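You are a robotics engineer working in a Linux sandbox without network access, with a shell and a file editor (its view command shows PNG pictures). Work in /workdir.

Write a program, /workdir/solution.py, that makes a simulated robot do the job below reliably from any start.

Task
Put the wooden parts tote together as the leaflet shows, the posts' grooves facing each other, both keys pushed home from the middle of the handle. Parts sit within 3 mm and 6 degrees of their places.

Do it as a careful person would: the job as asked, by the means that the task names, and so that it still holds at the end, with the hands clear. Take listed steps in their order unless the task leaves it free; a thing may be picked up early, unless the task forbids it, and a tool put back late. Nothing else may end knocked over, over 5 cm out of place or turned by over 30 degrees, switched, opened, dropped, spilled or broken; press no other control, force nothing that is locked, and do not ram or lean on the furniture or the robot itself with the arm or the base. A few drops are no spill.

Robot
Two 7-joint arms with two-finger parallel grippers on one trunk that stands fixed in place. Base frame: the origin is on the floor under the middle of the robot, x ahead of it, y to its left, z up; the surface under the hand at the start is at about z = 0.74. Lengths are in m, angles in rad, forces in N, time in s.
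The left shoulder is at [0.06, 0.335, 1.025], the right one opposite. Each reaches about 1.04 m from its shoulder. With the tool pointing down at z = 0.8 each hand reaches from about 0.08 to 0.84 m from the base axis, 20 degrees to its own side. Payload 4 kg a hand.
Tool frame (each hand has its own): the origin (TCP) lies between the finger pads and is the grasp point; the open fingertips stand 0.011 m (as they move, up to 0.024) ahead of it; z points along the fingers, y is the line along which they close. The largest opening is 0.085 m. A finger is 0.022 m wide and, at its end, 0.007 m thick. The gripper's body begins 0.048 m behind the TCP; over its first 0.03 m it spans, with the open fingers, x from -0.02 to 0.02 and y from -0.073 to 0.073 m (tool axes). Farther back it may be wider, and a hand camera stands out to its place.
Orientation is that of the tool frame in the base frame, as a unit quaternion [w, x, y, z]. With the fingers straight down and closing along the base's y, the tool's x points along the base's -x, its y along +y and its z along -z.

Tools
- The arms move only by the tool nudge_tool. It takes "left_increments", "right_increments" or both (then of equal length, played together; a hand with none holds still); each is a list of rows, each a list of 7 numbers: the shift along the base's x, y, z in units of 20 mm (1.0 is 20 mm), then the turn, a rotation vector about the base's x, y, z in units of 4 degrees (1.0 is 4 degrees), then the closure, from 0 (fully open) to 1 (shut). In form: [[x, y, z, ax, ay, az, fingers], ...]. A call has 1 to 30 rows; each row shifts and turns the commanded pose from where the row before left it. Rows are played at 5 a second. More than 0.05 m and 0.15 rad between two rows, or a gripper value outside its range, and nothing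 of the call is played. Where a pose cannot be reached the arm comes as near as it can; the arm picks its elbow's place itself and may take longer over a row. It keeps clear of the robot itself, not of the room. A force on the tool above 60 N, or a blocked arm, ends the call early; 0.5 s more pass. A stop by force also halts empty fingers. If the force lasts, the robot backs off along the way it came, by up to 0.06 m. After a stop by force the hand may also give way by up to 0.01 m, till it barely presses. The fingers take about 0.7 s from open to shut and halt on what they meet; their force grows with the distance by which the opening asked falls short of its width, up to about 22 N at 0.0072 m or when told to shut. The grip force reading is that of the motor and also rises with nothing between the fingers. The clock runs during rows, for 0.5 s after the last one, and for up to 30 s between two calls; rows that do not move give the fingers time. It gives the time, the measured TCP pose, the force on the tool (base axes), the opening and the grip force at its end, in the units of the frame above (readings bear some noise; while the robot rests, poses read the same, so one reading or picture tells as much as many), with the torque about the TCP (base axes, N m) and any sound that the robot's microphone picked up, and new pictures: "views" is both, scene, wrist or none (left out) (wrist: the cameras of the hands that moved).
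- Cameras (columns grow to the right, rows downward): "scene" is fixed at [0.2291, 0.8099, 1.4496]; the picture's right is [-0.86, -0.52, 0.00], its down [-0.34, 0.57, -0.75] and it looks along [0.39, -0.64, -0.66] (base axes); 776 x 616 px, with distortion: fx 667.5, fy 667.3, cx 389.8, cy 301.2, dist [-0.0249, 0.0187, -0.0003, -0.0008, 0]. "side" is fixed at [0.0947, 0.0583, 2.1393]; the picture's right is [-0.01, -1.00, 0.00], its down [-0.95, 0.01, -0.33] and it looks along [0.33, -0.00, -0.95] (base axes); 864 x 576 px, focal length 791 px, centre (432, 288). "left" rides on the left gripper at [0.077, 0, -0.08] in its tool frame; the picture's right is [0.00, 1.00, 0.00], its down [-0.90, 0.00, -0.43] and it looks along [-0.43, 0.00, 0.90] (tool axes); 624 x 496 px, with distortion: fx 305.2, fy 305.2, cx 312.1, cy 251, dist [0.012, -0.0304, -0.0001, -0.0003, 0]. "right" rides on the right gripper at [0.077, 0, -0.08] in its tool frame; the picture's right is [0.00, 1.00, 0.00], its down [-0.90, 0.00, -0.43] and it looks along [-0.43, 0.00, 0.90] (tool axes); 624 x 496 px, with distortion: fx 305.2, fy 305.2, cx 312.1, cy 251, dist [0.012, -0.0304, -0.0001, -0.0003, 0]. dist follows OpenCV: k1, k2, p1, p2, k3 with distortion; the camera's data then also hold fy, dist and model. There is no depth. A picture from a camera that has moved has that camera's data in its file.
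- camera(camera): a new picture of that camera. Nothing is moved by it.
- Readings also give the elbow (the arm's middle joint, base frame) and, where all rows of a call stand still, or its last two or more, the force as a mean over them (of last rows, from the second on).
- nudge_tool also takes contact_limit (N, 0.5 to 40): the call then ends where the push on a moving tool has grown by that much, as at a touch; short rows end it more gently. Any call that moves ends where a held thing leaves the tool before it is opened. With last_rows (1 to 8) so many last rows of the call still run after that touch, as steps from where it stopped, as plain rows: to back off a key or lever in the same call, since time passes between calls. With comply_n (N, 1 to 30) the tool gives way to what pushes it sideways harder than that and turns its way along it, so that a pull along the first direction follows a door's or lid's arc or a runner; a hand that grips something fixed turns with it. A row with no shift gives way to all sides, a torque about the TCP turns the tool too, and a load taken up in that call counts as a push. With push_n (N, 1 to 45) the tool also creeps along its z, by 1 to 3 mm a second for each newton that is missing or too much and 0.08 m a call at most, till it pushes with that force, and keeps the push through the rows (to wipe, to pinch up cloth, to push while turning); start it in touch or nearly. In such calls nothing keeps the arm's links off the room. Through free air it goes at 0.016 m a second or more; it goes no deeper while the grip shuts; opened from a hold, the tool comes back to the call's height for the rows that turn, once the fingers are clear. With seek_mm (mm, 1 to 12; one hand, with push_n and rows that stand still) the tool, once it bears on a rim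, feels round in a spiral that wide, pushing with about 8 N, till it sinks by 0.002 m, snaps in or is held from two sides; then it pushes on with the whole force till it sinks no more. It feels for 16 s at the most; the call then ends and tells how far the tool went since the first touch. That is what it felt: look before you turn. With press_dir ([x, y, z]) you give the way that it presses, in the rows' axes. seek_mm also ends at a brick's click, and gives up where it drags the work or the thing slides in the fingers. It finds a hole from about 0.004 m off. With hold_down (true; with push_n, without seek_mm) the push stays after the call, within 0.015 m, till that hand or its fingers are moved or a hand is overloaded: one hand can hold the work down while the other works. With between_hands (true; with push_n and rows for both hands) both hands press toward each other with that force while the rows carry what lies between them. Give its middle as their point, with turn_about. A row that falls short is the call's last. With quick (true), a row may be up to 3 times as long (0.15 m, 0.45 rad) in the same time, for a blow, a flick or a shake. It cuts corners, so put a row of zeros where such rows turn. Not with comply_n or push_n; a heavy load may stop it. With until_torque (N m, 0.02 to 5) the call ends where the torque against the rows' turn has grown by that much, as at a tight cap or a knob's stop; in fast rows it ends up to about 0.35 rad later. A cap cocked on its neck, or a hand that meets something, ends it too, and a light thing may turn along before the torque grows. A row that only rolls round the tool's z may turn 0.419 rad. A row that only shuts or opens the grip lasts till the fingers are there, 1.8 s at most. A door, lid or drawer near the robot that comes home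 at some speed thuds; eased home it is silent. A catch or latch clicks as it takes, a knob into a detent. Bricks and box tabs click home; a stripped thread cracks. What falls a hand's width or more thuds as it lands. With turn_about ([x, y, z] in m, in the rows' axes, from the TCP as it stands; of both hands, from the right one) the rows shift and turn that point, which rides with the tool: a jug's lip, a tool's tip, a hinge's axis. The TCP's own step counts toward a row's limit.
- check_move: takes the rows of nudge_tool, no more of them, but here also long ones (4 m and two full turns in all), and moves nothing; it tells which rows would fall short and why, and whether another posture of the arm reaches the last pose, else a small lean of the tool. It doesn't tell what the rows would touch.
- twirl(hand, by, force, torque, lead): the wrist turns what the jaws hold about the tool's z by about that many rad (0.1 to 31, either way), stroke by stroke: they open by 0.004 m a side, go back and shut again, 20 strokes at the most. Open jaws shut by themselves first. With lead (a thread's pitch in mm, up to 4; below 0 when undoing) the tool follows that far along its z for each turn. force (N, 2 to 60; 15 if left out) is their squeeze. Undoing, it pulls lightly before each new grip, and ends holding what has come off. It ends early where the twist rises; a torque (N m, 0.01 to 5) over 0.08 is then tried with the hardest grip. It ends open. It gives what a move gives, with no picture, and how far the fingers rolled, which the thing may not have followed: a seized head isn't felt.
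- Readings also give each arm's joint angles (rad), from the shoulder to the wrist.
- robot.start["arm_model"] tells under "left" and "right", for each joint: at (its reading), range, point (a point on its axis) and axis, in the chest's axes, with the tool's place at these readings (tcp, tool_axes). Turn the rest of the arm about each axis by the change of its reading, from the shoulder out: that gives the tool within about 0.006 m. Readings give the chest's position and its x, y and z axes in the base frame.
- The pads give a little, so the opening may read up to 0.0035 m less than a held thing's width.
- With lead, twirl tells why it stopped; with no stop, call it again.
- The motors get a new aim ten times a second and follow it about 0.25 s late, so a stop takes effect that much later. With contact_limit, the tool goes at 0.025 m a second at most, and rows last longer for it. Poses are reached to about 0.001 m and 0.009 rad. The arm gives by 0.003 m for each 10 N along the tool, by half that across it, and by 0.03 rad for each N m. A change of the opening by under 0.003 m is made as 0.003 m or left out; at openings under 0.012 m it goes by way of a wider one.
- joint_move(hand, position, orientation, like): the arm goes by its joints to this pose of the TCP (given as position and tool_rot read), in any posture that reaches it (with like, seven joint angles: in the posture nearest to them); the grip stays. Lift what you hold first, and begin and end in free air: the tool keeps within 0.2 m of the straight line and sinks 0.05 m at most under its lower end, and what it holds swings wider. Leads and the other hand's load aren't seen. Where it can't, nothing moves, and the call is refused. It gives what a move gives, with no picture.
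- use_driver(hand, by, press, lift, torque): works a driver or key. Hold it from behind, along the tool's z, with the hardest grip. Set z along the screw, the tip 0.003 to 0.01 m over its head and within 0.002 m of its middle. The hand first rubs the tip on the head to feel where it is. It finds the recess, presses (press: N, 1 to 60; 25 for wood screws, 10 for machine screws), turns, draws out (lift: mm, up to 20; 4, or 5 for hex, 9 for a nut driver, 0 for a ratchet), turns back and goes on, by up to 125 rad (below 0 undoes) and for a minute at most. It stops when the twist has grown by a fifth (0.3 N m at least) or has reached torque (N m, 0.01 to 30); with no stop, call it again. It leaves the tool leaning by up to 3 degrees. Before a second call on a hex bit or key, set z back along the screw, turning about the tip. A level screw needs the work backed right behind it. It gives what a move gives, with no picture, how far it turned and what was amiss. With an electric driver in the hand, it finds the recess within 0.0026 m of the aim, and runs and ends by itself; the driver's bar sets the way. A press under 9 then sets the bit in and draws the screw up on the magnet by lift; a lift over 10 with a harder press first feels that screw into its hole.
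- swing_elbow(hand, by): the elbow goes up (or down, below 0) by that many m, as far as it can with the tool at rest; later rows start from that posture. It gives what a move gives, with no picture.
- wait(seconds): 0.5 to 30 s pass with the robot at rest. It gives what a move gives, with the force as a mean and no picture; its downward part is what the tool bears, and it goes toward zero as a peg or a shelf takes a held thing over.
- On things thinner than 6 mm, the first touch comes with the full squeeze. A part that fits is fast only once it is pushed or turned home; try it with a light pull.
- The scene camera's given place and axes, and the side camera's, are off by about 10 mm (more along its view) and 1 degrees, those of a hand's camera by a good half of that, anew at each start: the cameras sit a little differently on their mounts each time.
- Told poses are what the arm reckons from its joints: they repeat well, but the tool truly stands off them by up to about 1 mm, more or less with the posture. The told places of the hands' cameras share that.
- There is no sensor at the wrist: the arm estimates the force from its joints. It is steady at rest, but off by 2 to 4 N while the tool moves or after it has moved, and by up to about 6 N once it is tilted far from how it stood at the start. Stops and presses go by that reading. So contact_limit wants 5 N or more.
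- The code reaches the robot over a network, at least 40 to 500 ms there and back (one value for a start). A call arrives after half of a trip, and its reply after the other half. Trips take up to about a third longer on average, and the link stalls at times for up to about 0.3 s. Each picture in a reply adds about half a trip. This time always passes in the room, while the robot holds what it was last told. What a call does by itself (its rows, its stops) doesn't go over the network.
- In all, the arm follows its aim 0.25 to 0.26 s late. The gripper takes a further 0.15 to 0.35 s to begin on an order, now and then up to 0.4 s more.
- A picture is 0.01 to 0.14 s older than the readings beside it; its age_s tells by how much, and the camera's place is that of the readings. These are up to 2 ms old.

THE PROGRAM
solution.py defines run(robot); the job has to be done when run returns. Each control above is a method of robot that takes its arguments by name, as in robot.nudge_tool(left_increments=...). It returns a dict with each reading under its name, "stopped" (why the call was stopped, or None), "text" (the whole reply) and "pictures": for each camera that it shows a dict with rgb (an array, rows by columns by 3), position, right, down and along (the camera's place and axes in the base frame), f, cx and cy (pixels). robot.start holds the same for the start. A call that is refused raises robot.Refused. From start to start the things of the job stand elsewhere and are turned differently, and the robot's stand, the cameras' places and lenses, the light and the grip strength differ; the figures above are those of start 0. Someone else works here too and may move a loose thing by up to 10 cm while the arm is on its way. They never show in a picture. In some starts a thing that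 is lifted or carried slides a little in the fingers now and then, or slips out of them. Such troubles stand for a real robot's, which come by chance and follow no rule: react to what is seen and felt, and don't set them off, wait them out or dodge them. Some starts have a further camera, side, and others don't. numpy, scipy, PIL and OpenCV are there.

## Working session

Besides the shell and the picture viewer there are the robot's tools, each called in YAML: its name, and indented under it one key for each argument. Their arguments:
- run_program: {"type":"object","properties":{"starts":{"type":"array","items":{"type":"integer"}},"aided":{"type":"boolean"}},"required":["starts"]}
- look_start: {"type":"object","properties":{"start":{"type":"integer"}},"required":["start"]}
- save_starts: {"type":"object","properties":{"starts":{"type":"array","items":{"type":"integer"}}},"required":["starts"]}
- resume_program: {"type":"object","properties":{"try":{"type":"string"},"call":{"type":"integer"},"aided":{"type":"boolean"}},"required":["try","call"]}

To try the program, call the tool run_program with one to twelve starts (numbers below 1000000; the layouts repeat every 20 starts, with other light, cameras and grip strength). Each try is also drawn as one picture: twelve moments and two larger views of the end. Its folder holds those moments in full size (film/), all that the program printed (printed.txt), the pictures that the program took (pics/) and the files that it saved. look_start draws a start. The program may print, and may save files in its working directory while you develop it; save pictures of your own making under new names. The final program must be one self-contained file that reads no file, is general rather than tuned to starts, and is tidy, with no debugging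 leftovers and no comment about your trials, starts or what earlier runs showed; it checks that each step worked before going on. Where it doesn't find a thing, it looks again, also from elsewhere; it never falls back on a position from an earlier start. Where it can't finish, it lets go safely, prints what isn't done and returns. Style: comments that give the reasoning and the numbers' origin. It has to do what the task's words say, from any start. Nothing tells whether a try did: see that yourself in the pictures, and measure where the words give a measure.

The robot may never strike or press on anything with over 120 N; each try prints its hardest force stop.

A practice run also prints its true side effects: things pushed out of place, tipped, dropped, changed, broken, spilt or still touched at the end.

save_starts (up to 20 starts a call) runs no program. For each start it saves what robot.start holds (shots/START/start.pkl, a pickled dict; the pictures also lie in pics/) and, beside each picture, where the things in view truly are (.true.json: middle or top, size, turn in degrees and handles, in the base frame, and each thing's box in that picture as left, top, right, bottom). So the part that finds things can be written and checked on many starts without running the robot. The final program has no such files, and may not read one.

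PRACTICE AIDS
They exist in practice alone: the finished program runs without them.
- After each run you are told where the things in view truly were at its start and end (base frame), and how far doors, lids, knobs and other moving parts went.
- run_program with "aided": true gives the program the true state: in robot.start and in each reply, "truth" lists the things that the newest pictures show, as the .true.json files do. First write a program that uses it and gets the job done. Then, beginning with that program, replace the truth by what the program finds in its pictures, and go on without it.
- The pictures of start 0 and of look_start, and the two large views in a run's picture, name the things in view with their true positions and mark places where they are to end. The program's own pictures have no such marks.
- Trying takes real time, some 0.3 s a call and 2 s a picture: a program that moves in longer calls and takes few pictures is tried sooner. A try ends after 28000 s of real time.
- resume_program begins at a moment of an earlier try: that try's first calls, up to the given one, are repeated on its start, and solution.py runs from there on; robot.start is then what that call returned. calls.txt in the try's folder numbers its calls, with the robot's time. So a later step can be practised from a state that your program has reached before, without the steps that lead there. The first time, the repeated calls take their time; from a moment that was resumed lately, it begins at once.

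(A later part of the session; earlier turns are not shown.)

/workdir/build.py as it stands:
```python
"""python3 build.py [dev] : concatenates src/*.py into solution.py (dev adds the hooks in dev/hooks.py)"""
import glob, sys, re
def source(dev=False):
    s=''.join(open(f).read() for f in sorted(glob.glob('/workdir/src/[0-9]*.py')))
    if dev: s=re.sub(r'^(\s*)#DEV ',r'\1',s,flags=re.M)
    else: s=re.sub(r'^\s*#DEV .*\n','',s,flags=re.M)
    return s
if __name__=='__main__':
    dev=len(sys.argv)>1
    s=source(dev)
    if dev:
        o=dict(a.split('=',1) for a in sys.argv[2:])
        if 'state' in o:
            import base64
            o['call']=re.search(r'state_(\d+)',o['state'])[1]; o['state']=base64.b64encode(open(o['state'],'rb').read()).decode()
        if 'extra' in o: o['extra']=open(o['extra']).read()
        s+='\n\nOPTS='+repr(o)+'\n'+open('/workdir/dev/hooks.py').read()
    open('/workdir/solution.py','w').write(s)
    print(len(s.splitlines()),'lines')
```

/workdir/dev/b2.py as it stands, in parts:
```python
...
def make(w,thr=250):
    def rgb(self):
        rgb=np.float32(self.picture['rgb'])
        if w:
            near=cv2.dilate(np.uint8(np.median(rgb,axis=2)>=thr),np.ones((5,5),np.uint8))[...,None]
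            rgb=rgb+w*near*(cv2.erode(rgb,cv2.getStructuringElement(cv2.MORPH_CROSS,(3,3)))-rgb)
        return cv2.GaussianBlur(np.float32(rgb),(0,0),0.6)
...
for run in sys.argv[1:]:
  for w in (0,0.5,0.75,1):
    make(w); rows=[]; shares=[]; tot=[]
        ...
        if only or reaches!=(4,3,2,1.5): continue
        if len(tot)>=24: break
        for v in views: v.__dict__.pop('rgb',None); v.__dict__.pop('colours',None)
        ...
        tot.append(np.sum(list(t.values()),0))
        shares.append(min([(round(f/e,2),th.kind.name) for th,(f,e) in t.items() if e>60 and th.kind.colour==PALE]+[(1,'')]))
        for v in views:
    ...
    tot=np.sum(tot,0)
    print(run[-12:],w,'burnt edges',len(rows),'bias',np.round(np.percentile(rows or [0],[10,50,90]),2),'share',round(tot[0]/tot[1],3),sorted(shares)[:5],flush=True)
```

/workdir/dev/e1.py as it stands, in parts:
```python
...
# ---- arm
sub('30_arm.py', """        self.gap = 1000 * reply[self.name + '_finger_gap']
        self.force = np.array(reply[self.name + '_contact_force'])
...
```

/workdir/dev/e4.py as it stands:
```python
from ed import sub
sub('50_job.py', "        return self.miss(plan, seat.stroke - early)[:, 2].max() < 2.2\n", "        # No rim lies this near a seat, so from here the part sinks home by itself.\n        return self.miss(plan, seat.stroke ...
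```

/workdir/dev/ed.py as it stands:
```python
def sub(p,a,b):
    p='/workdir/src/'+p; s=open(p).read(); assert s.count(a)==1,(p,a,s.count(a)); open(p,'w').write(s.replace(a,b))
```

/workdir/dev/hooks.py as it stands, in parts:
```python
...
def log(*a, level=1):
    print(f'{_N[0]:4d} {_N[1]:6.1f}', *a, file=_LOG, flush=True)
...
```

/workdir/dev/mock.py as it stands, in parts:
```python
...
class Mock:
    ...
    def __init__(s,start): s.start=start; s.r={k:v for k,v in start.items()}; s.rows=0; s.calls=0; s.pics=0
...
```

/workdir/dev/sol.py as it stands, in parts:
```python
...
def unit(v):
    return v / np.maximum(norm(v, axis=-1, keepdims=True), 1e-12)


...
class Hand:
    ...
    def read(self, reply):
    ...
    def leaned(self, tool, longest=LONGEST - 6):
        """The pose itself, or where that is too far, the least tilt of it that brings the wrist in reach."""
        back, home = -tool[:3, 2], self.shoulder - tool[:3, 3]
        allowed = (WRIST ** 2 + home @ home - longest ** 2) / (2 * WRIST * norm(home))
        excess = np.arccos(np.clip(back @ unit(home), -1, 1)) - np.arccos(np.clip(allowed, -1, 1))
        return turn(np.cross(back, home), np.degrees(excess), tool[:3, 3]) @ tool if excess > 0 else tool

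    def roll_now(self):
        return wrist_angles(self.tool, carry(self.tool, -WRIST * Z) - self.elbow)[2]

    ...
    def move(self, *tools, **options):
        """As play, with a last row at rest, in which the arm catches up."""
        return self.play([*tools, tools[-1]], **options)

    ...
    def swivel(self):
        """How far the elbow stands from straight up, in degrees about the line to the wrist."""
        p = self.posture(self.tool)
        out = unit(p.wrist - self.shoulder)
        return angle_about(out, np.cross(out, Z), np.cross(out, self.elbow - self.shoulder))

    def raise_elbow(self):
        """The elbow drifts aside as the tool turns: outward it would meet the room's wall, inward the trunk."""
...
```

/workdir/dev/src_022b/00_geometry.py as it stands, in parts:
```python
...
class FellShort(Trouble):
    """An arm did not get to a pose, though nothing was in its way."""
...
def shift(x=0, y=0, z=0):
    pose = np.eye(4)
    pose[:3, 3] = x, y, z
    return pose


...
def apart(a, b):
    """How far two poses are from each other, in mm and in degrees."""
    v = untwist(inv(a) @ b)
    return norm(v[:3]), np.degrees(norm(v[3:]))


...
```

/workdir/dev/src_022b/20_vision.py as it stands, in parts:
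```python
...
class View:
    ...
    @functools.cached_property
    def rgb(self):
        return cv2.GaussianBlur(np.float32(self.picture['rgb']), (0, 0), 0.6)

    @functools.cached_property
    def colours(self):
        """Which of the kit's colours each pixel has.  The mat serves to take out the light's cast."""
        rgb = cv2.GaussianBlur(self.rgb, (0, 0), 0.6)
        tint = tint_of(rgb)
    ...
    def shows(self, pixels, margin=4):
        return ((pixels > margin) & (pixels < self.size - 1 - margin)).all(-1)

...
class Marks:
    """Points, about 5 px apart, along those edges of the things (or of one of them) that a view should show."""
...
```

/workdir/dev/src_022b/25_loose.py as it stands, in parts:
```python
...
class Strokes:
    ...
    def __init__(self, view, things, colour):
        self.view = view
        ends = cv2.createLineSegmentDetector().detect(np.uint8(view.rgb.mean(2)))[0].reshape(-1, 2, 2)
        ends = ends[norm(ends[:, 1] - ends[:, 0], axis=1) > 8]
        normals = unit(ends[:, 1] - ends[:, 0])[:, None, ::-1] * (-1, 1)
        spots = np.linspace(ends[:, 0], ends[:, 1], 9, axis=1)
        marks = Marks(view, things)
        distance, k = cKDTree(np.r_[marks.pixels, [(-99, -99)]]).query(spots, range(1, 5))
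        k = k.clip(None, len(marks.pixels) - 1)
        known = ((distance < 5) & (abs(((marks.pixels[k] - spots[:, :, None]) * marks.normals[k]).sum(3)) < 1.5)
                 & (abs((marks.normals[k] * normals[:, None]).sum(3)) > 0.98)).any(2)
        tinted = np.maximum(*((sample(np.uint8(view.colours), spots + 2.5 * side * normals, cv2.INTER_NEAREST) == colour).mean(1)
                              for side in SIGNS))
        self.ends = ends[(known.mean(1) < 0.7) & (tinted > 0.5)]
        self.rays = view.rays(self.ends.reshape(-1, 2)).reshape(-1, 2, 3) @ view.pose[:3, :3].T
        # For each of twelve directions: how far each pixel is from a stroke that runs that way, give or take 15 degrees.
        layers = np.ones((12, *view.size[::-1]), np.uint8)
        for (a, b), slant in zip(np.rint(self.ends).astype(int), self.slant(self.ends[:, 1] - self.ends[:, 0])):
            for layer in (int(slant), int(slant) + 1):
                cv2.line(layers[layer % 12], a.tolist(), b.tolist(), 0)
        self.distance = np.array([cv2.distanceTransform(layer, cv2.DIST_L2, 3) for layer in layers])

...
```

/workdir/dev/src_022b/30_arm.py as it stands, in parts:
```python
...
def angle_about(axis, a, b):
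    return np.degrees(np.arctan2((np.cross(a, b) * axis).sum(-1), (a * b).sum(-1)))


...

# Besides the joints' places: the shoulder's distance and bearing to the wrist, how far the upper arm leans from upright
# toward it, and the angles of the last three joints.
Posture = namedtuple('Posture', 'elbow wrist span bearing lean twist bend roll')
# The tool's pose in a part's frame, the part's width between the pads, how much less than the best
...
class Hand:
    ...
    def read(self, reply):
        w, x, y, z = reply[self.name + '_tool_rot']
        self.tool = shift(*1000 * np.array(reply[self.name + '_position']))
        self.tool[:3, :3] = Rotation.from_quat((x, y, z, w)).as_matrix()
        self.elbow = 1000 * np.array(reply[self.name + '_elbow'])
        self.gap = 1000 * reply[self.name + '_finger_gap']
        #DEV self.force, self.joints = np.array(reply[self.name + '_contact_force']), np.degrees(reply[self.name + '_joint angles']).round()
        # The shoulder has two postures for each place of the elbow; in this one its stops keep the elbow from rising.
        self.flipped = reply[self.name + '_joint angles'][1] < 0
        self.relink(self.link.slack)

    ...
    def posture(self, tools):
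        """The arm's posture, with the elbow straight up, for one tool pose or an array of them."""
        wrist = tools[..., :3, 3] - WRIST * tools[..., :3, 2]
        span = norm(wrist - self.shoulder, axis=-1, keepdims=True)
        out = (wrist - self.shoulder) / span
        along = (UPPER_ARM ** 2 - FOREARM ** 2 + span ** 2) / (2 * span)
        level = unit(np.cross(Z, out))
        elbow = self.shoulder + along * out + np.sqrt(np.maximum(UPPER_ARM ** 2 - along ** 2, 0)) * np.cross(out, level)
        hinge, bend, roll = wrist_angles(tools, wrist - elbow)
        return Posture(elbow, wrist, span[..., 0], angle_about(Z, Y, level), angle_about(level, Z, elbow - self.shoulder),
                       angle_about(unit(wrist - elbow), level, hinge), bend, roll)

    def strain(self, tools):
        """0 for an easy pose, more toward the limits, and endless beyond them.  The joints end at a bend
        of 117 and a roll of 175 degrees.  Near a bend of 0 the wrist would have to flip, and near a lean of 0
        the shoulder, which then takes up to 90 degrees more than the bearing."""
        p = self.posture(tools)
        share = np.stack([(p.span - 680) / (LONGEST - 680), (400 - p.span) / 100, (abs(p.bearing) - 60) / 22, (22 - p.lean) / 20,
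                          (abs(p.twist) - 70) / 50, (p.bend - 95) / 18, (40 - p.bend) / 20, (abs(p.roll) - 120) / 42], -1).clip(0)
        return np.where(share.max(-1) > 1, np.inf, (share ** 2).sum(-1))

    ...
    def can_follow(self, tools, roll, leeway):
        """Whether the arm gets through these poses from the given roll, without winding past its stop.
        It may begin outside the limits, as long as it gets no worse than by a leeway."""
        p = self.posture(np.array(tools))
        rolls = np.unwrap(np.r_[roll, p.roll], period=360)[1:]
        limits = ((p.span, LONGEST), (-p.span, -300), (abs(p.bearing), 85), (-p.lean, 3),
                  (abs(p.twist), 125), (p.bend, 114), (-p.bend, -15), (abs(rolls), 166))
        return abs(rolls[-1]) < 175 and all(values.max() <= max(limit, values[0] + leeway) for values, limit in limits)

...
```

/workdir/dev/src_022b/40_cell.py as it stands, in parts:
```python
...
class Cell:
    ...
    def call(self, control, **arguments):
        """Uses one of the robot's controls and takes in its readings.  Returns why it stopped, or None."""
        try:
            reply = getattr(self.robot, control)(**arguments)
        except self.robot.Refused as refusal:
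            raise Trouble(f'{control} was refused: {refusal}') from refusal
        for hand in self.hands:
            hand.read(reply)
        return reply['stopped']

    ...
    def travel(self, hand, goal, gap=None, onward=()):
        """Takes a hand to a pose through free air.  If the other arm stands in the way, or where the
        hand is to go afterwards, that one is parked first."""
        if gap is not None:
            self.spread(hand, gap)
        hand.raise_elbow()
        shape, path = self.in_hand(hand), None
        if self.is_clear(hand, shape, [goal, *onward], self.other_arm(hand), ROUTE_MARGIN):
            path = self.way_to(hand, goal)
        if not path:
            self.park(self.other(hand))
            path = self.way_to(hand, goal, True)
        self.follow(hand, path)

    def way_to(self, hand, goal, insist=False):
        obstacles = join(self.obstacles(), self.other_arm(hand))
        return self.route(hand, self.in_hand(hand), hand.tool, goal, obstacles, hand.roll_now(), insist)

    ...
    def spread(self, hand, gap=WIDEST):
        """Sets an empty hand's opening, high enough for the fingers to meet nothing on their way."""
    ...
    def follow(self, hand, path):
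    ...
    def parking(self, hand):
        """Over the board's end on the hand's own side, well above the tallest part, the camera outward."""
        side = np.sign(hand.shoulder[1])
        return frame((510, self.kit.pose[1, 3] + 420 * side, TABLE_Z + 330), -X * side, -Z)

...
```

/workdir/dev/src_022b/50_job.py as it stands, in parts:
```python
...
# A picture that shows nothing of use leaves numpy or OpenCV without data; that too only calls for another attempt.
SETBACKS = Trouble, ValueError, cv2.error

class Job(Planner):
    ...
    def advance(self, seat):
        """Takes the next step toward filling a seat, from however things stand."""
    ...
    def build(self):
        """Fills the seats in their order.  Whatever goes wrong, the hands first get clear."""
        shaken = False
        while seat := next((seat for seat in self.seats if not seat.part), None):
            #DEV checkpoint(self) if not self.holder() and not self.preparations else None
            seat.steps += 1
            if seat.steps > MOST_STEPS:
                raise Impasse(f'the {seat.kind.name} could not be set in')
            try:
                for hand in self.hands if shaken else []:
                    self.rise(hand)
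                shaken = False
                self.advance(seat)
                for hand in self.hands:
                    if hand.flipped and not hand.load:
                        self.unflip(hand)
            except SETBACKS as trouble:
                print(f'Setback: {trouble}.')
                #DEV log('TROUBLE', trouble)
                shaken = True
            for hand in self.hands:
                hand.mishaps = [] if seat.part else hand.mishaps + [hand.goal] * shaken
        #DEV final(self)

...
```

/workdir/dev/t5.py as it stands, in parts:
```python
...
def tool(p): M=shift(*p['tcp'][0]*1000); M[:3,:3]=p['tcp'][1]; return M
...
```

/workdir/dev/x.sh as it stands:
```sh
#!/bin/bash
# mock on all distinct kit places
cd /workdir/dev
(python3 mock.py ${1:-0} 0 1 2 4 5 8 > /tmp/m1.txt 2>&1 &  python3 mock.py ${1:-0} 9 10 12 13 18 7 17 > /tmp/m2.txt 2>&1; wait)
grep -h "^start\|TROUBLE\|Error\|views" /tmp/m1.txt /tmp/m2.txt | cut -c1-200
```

```bash
cd /workdir/dev && sed -i 's/for w in (0,0.5,0.75,1):/for w in (0,0.6):/; s/if len(tot)>=24: break/if len(tot)>=12: break/; s/(round(f\/e,2),th.kind.name)/(round(float(f\/e),2),th.kind.name)/; s/sorted(shares)\[:5\]/sorted(shares)[:2]/' b2.py && (timeout 550 python3 b2.py 021_start70 021_start72 021_start73 021_start74 021_start75 021_start76 > /tmp/b1.txt 2>&1 & timeout 550 python3 b2.py 021_start77 021_start78 021_start80 021_start81 021_start82 021_start83 023_start119 > /tmp/b2.txt 2>&1; wait); cat /tmp/b1.txt /tmp/b2.txt
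```

```text
021_start70 0 burnt edges 2 bias [-0.04  0.05  0.13] share 0.934 [(0.62, 'fixtures'), (0.84, 'fixtures')]
021_start70 0.6 burnt edges 1 bias [-0.49 -0.49 -0.49] share 0.934 [(0.62, 'fixtures'), (0.84, 'fixtures')]
021_start72 0 burnt edges 139 bias [-0.02  0.11  0.27] share 0.915 [(0.78, 'end panel'), (0.78, 'fixtures')]
021_start72 0.6 burnt edges 137 bias [-0.51 -0.29 -0.09] share 0.915 [(0.78, 'end panel'), (0.79, 'fixtures')]
021_start73 0 burnt edges 0 bias [0. 0. 0.] share 0.901 [(0.76, 'fixtures'), (0.8, 'fixtures')]
021_start73 0.6 burnt edges 0 bias [0. 0. 0.] share 0.901 [(0.76, 'fixtures'), (0.8, 'fixtures')]
021_start74 0 burnt edges 55 bias [-0.06  0.06  0.16] share 0.916 [(0.69, 'fixtures'), (0.7, 'fixtures')]
021_start74 0.6 burnt edges 62 bias [-0.65 -0.3  -0.13] share 0.916 [(0.69, 'fixtures'), (0.7, 'fixtures')]
021_start75 0 burnt edges 10 bias [-0.08 -0.02  0.24] share 0.913 [(0.67, 'fixtures'), (0.82, 'fixtures')]
021_start75 0.6 burnt edges 10 bias [-0.37 -0.3  -0.02] share 0.913 [(0.67, 'fixtures'), (0.82, 'fixtures')]
021_start76 0 burnt edges 0 bias [0. 0. 0.] share 0.917 [(0.78, 'fixtures'), (0.83, 'fixtures')]
021_start76 0.6 burnt edges 0 bias [0. 0. 0.] share 0.917 [(0.78, 'fixtures'), (0.83, 'fixtures')]
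021_start77 0 burnt edges 4 bias [0.09 0.11 0.12] share 0.881 [(0.59, 'fixtures'), (0.76, 'fixtures')]
021_start77 0.6 burnt edges 5 bias [-0.49 -0.48 -0.46] share 0.881 [(0.6, 'fixtures'), (0.76, 'fixtures')]
021_start78 0 burnt edges 0 bias [0. 0. 0.] share 0.893 [(0.56, 'fixtures'), (0.66, 'handle')]
021_start78 0.6 burnt edges 0 bias [0. 0. 0.] share 0.893 [(0.56, 'fixtures'), (0.66, 'handle')]
021_start80 0 burnt edges 0 bias [0. 0. 0.] share 0.911 [(0.68, 'fixtures'), (0.69, 'fixtures')]
021_start80 0.6 burnt edges 0 bias [0. 0. 0.] share 0.911 [(0.69, 'fixtures'), (0.69, 'fixtures')]
021_start81 0 burnt edges 0 bias [0. 0. 0.] share 0.898 [(0.75, 'fixtures'), (0.78, 'end panel')]
021_start81 0.6 burnt edges 0 bias [0. 0. 0.] share 0.898 [(0.75, 'fixtures'), (0.78, 'end panel')]
021_start82 0 burnt edges 202 bias [-0.05  0.13  0.39] share 0.92 [(0.75, 'fixtures'), (0.77, 'fixtures')]
021_start82 0.6 burnt edges 198 bias [-0.6  -0.22 -0.01] share 0.919 [(0.76, 'fixtures'), (0.77, 'fixtures')]
021_start83 0 burnt edges 0 bias [0. 0. 0.] share 0.915 [(0.65, 'fixtures'), (0.82, 'fixtures')]
021_start83 0.6 burnt edges 0 bias [0. 0. 0.] share 0.915 [(0.65, 'fixtures'), (0.82, 'fixtures')]
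023_start119 0 burnt edges 104 bias [-0.11  0.06  0.38] share 0.924 [(0.62, 'fixtures'), (0.76, 'fixtures')]
023_start119 0.6 burnt edges 97 bias [-0.53 -0.34 -0.11] share 0.924 [(0.63, 'fixtures'), (0.75, 'fixtures')]
```

```bash
cd /workdir/dev && python3 - <<'EOF'
s=open('b2.py').read()
s=s.replace("near=cv2.dilate(np.uint8(np.median(rgb,axis=2)>=thr),np.ones((5,5),np.uint8))[...,None]","near=cv2.dilate(np.clip((rgb.min(2)-205)/50,0,1),np.ones((5,5)))[...,None]")
s=s.replace("for w in (0,0.6):","for w in (0.8,):").replace("if len(tot)>=12","if len(tot)>=24")
open('b2.py','w').write(s)
EOF
(timeout 550 python3 b2.py 021_start72 021_start74 021_start82 > /tmp/b1.txt 2>&1 & timeout 550 python3 b2.py 023_start119 023_start111 > /tmp/b2.txt 2>&1; wait); cat /tmp/b1.txt /tmp/b2.txt
```

```text
021_start72 0.8 burnt edges 204 bias [-0.57 -0.26 -0.  ] share 0.917 [(0.78, 'end panel'), (0.78, 'fixtures')]
021_start74 0.8 burnt edges 80 bias [-0.22 -0.03  0.08] share 0.911 [(0.65, 'fixtures'), (0.67, 'fixtures')]
021_start82 0.8 burnt edges 494 bias [-0.43 -0.13  0.09] share 0.923 [(0.75, 'fixtures'), (0.76, 'fixtures')]
023_start119 0.8 burnt edges 274 bias [-0.64 -0.14  0.11] share 0.917 [(0.62, 'fixtures'), (0.62, 'fixtures')]
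023_start111 0.8 burnt edges 5980 bias [-0.17  0.13  0.56] share 0.878 [(0.52, 'end panel'), (0.59, 'fixtures')]
```

```bash
cd /workdir/dev && python3 - <<'EOF'
from ed import sub
# --- overexposure
sub('20_vision.py','''    def rgb(self):
        return cv2.GaussianBlur(np.float32(self.picture['rgb']), (0, 0), 0.6)
''','''    def rgb(self):
        """The picture, smoothed.  What is burnt out to white spills over its edges by some 0.75 px; that is taken back."""
        rgb = np.float32(self.picture['rgb'])
        spill = cv2.dilate(0.75 * np.clip((rgb.min(2) - 230) / 25, 0, 1), np.ones((5, 5)))
        rgb += spill[..., None] * (cv2.erode(rgb, cv2.getStructuringElement(cv2.MORPH_CROSS, (3, 3))) - rgb)
        return cv2.GaussianBlur(rgb, (0, 0), 0.6)
''')
# --- no marks in a view
sub('25_loose.py','''        marks = Marks(view, things)
        distance, k = cKDTree(np.r_[marks.pixels, [(-99, -99)]]).query(spots, range(1, 5))
        k = k.clip(None, len(marks.pixels) - 1)
        known = ((distance < 5) & (abs(((marks.pixels[k] - spots[:, :, None]) * marks.normals[k]).sum(3)) < 1.5)
                 & (abs((marks.normals[k] * normals[:, None]).sum(3)) > 0.98)).any(2)
''','''        # Four more marks, outside the picture, give each spot its four nearest even where nothing known shows.
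        marks = Marks(view, things)
        pixels, across = (np.r_[values, np.full((4, 2), -99)] for values in (marks.pixels, marks.normals))
        distance, k = cKDTree(pixels).query(spots, 4)
        known = ((distance < 5) & (abs(((pixels[k] - spots[:, :, None]) * across[k]).sum(3)) < 1.5)
                 & (abs((across[k] * normals[:, None]).sum(3)) > 0.98)).any(2)
''')
sub('50_job.py','SETBACKS = Trouble, ValueError, cv2.error','SETBACKS = Trouble, ValueError, IndexError, cv2.error')
# --- wrist
sub('30_arm.py','''# Besides the joints' places: the shoulder's distance and bearing to the wrist, how far the upper arm leans from upright
# toward it, and the angles of the last three joints.
Posture = namedtuple('Posture', 'elbow wrist span bearing lean twist bend roll')''','''# Besides the joints' places: the shoulder's distance and bearing to the wrist, how far the upper arm leans from upright
# toward it, the angles of the last three joints, and the bend that is left if the forearm drifts aside by 20 degrees.
Posture = namedtuple('Posture', 'elbow wrist span bearing lean twist bend roll least_bend')''')
sub('30_arm.py','''        return Posture(elbow, wrist, span[..., 0], angle_about(Z, Y, level), angle_about(level, Z, elbow - self.shoulder),
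                       angle_about(unit(wrist - elbow), level, hinge), bend, roll)
''','''        twisted = angle_about(unit(wrist - elbow), level, hinge)
        down, aside = bend * np.cos(np.radians(twisted)), bend * np.sin(np.radians(twisted))
        return Posture(elbow, wrist, span[..., 0], angle_about(Z, Y, level), angle_about(level, Z, elbow - self.shoulder),
                       twisted, bend, roll, np.hypot(down, np.maximum(abs(aside) - 20, 0)))
''')
sub('30_arm.py','''                          (abs(p.twist) - 70) / 50, (p.bend - 95) / 18, (40 - p.bend) / 20, (abs(p.roll) - 120) / 42], -1).clip(0)''',
'''                          (abs(p.twist) - 70) / 50, (p.bend - 95) / 18, (40 - p.least_bend) / 20, (abs(p.roll) - 120) / 42], -1).clip(0)''')
sub('30_arm.py','(p.bend, 114), (-p.bend, -15),','(p.bend, 114), (-p.least_bend, -15),')
sub('30_arm.py','''        # The shoulder has two postures for each place of the elbow; in this one its stops keep the elbow from rising.
        self.flipped = reply[self.name + '_joint angles'][1] < 0
''','''        # Shoulder and wrist each have two postures for a place of the elbow.  Where either is bent backward,
        # the stops of the joint before it keep the elbow from rising.
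        self.flipped = min(reply[self.name + '_joint angles'][1::4]) < 0
''')
EOF
grep -n "raise_elbow" ../src/*.py
```

```text
../src/30_arm.py:205:    def raise_elbow(self):
../src/40_cell.py:122:        hand.raise_elbow()
../src/40_cell.py:164:            hand.raise_elbow()
../src/40_cell.py:176:            hand.raise_elbow()
../src/40_cell.py:210:        hand.raise_elbow()
../src/40_cell.py:241:            hand.raise_elbow()
```

```bash
cd /workdir && grep -c FLIPPED runs/02[013]_*/log.txt runs/01[789]_*/log.txt | grep -v ":0"; head -30 src/00_geometry.py; grep -n "class Trouble" -A12 src/00_geometry.py
```

```text
runs/021_start75/log.txt:1
runs/017_start50/log.txt:1
"""Builds the wooden parts tote in the leaflet's order, with two arms.

The kit is known as a set of solids.  The hands' cameras are calibrated on it, and every
part is found, and then set into its joint, by fitting the edges of those solids to the
pictures: one hand carries the part while the other holds its camera on the joint.

Lengths are in mm.  A pose is a 4 x 4 matrix; unless said otherwise, in the robot's base frame.
"""
import functools
import itertools
from collections import namedtuple

import cv2
import numpy as np
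from scipy.spatial import cKDTree
from scipy.spatial.transform import Rotation

inv, norm = np.linalg.inv, np.linalg.norm
X, Y, Z = np.eye(3)
SAME = np.eye(4)


class Trouble(Exception):
    """A step went wrong; the message says how."""


class FellShort(Trouble):
    """An arm did not get to a pose, though nothing was in its way."""


23:class Trouble(Exception):
24-    """A step went wrong; the message says how."""
25-
26-
27-class FellShort(Trouble):
28-    """An arm did not get to a pose, though nothing was in its way."""
29-
30-
31-class Impasse(Exception):
32-    """Nothing is left to try."""
33-
34-
35-# ---------------------------------------------------------------- poses
```

```bash
cd /workdir/dev && python3 - <<'EOF'
from ed import sub
sub('00_geometry.py','import functools\n','import contextlib\nimport functools\n')
sub('40_cell.py','''            self.spread(hand, gap)
        hand.raise_elbow()
''','''            self.spread(hand, gap)
        self.ready(hand)
''')
sub('40_cell.py','''            hand.raise_elbow()
            length, degrees = apart(hand.tool, leg[-1])
''','''            hand.raise_elbow()
            if hand.flipped and not hand.load and abs(hand.swivel()) > 45:
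                raise FellShort(f'the {hand.name} elbow would not rise')
            length, degrees = apart(hand.tool, leg[-1])
''')
sub('40_cell.py','''            hand.raise_elbow()
            self.follow(hand, self.way_to(hand, self.parking(hand), True))

    def unflip(self, hand):
        """Takes an arm by its joints into the posture that all plans assume.  The tool may stray by 200 mm
        and sink by 50 mm on the way, so this is done high over everything."""
        goal = shift(z=50) @ self.parking(hand)
        hand.move(hand.leaned(shift(z=max(goal[2, 3] - hand.tool[2, 3], 0)) @ hand.tool), contact_limit=20)
        x, y, z, w = Rotation.from_matrix(goal[:3, :3]).as_quat().tolist()
        self.call('joint_move', hand=hand.name, position=(goal[:3, 3] / 1000).tolist(), orientation=[w, x, y, z],
                  like=[0, 0.5, 0, 1.3, 0, 1.3, 0])
        hand.aim = hand.tool
        #DEV log('UNFLIP', hand.name, hand.joints, round(hand.swivel()), round(hand.roll_now()))
''','''            self.ready(hand)
            self.follow(hand, self.way_to(hand, self.parking(hand), True))

    def ready(self, hand):
        """Brings an arm into the posture that all plans assume.  A flipped one has to go by its joints; the tool
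        may then stray by 200 mm and sink by 50 mm, so this is done only high over everything."""
        if hand.flipped and not hand.load:
            goal = shift(z=50) @ self.parking(hand)
            x, y, z, w = Rotation.from_matrix(goal[:3, :3]).as_quat().tolist()
            hand.move(hand.leaned(shift(z=max(goal[2, 3] - hand.tool[2, 3], 0)) @ hand.tool), contact_limit=20)
            if hand.tool[2, 3] > goal[2, 3] - 20:
                with contextlib.suppress(Trouble):
                    self.call('joint_move', hand=hand.name, position=(goal[:3, 3] / 1000).tolist(),
                              orientation=[w, x, y, z], like=[0, 0.5, 0, 1.3, 0, 1.3, 0])
                hand.aim = hand.tool
            #DEV log('UNFLIP', hand.name, hand.joints, round(hand.swivel()), round(hand.roll_now()))
        hand.raise_elbow()
''')
sub('40_cell.py','''        hand.raise_elbow()
        for goal, insist in''','''        self.ready(hand)
        for goal, insist in''')
sub('40_cell.py','''        for hand in self.hands:
            hand.raise_elbow()
''','''        for hand in self.hands:
            self.ready(hand)
''')
sub('50_job.py','''                self.advance(seat)
                for hand in self.hands:
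                    if hand.flipped and not hand.load:
                        self.unflip(hand)
''','''                self.advance(seat)
''')
EOF
grep -n "unflip" ../src/*.py x_*.py mock.py; cat mock.py | head -120
```

```text
x_dragtest.py:17:        if h.flipped: self.unflip(h)
mock.py:32:Cell.unflip=lambda *a:None
"""kinematic-only mock: checks the planner on all layouts"""
import vis,starts,sys,time,numpy as np
from scipy.spatial.transform import Rotation
S=vis.load(); globals().update({k:v for k,v in S.items() if k[:2]!='__'})
LEVEL=int(sys.argv[1])
S['log']=lambda *a,level=1: print(*a) if (level<=LEVEL or (LEVEL==0 and a[0] in('PLAN','HANDOVER','TROUBLE'))) else None
class _D(dict):
    def __missing__(s,k): return 0
S['_N']=[0,0,_D()]
class Mock:
    class Refused(Exception): pass
    def __init__(s,start): s.start=start; s.r={k:v for k,v in start.items()}; s.rows=0; s.calls=0; s.pics=0
    def upd(s,h,T):
        s.r[h+'_position']=T[:3,3]/1000; x,y,z,w=Rotation.from_matrix(T[:3,:3]).as_quat(); s.r[h+'_tool_rot']=[w,x,y,z]
        s.r[h+'_elbow']=s.hand(h).posture(T).elbow/1000
    def hand(s,h): return s.job.hands[h=='right']
    def nudge_tool(s,**k):
        s.calls+=1
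        for h in('left','right'):
            if h+'_increments' in k:
                T=s.hand(h).tool.copy()
                for r in k[h+'_increments']:
                    assert np.linalg.norm(r[:3])<=2.5 and np.linalg.norm(r[3:6])*4<=8.59
                    T[:3,3]+=np.array(r[:3])*20; T[:3,:3]=Rotation.from_rotvec(np.array(r[3:6])*4,degrees=True).as_matrix()@T[:3,:3]; s.rows+=1
                s.upd(h,T); s.r[h+"_finger_gap"]=max((1-r[6])*.0852,.019*any(t.started and not t.part for t in s.job.seats)) if r[6]<1 else s.width/1000
        return s.r
    def swing_elbow(s,hand,by): s.upd(hand,s.hand(hand).tool); return s.r
    def camera(s,camera): s.pics+=1; return s.start
S['fit']=lambda views,things,*a,**k:{t:Support(10,10) for t in things}
S['vote']=lambda *a:(np.zeros(6),0)
Cell.calibrate=lambda self,views:(print('views',len(views)) if len(views)<8 else None) or views
Cell.unflip=lambda *a:None
S['read_grooves']=lambda *a:False
S['borne_out']=lambda *a:1
Cell.audit=lambda *a:None
close0=Job.close_on
def close_on(self,take,tool): self.robot.width=take.grasp.width; return close0(self,take,tool)
Job.close_on=close_on
def search(self,kind,spots):
    k=self.robot.keys.pop(0); c=np.array(k['centre'])*1000
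    pose=shift(*c)@turn(Z,k['yaw']-90)@turn(Y,k['tilt'])@shift(0,-6.3,-7.9)
    self.look_round(c-(0,0,8),38,4)
    part=Thing(KEY,self.kit,Link(inv(self.kit.pose)@pose,LOOSE_PLAY)); self.parts.append(part); return part
Job.search=search
if __name__=='__main__':
  for i in map(int,sys.argv[2:]):
    s,k,keys=starts.load(i); m=Mock(s); m.keys=keys; job=m.job=Job(m); job.preparations[0]=lambda:job.kit.set(shift(*k,754)); t=time.time()
    for p,y in zip(job.parts,(-90,0,-90,180)): p.own.home=p.own.home@turn(Z,y)
    try: job.build(); job.withdraw(); res='ok'
    except (Trouble,Impasse) as e:
        import traceback,pickle; res='FAIL '+str(e)+' '+' '.join(f.name for f in traceback.extract_tb(e.__traceback__))
    print('start',i,k,res,'calls',m.calls,'rows',m.rows,'pics',m.pics,'cpu',round(time.time()-t),flush=True)
```

```bash
cd /workdir/dev && cp /tmp/m1.txt /tmp/m1_old.txt; cp /tmp/m2.txt /tmp/m2_old.txt; python3 - <<'EOF'
s=open('mock.py').read()
s=s.replace("Cell.unflip=lambda *a:None\n","")
s=s.replace("    def __init__(s,start): s.start=start;","    def __init__(s,start): start.update({h+'_joint angles':[0,.5,0,1.3,0,1.3,0] for h in('left','right')}); s.start=start;")
open('mock.py','w').write(s)
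EOF
timeout 570 ./x.sh; echo; grep -h "^start" /tmp/m1_old.txt /tmp/m2_old.txt | cut -c1-200; echo HANDOVERS; cat /tmp/m1.txt /tmp/m2.txt | grep -c HANDOVER; cat /tmp/m1_old.txt /tmp/m2_old.txt | grep -c HANDOVER
```

```text
start 0 [615. 120.] ok calls 1013 rows 3607 pics 220 cpu 50
start 1 [615.  20.] ok calls 750 rows 3401 pics 219 cpu 46
start 2 [565. -30.] ok calls 762 rows 3526 pics 219 cpu 46
start 4 [465. -30.] ok calls 739 rows 3462 pics 219 cpu 46
start 5 [565.  20.] ok calls 830 rows 3662 pics 220 cpu 49
start 8 [665.  20.] ok calls 794 rows 3635 pics 220 cpu 49
start 9 [515.  20.] ok calls 761 rows 3499 pics 219 cpu 47
start 10 [615. -30.] ok calls 765 rows 3506 pics 219 cpu 46
start 12 [565.  70.] ok calls 828 rows 3610 pics 220 cpu 52
start 13 [465.  20.] ok calls 856 rows 3850 pics 220 cpu 52
start 18 [515.  70.] ok calls 776 rows 3427 pics 219 cpu 44
start 7 [465. -30.] ok calls 750 rows 3500 pics 219 cpu 46
start 17 [465.  20.] ok calls 840 rows 3866 pics 219 cpu 38

start 0 [615. 120.] ok calls 967 rows 3381 pics 182 cpu 45
start 1 [615.  20.] ok calls 723 rows 3297 pics 181 cpu 43
start 2 [565. -30.] ok calls 729 rows 3402 pics 181 cpu 42
start 4 [465. -30.] ok calls 697 rows 3301 pics 181 cpu 42
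start 5 [565.  20.] ok calls 790 rows 3530 pics 182 cpu 47
start 8 [665.  20.] ok calls 775 rows 3575 pics 182 cpu 47
start 9 [515.  20.] ok calls 709 rows 3298 pics 181 cpu 43
start 10 [615. -30.] ok calls 716 rows 3347 pics 181 cpu 42
start 12 [565.  70.] ok calls 793 rows 3461 pics 182 cpu 48
start 13 [465.  20.] ok calls 814 rows 3670 pics 182 cpu 48
start 18 [515.  70.] ok calls 758 rows 3381 pics 181 cpu 42
start 7 [465. -30.] ok calls 699 rows 3284 pics 181 cpu 43
start 17 [465.  20.] ok calls 791 rows 3664 pics 181 cpu 33
HANDOVERS
0
0
```

```bash
cd /workdir && cat dev/x_guard.py; cat dev/sumry.sh; python3 build.py dev extra=dev/x_guard.py && python3 -m pyflakes solution.py 2>/dev/null | head; python3 -c "import ast;ast.parse(open('solution.py').read())"
```

```text
# practice: gives up early, so that a hopeless try doesn't take hours
_adv0 = _Job.advance
_G = {}
def _guard(self, seat):
    if _G.get('seat') is not seat: _G.update(seat=seat, t=_N[1])
    if seat.steps > 16 or _N[1] - _G['t'] > 1500:
        log('FATAL guard', seat.kind.name, seat.steps); truth('fatal'); checkpoint(self); raise SystemError('guard')
    return _adv0(self, seat)
_Job.advance = _guard
#!/bin/bash
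# one line per run of a batch
for r in /workdir/runs/$1_start*; do echo "== $(basename $r) $(grep -E 'END real' $r/log.txt | cut -c1-60) | $(tail -1 $r/printed.txt | cut -c1-70)"; grep -E "TROUBLE|UNFLIP|STRAIGHTEN|TIPPED|HANDOVER|LAY|FATAL|Error|EARLY" $r/log.txt | sed -e 's/ *\([0-9]*\) *[0-9.]* /\1 /' -e 's/TROUBLE the //' -e 's/ slipped out (on purpose)/ DROP/' -e 's/HANDOVER.*/HO/' -e 's/LAY.*/LAY/' | tr '\n' ';' | cut -c1-${2:-900}; echo; done
2598 lines
```

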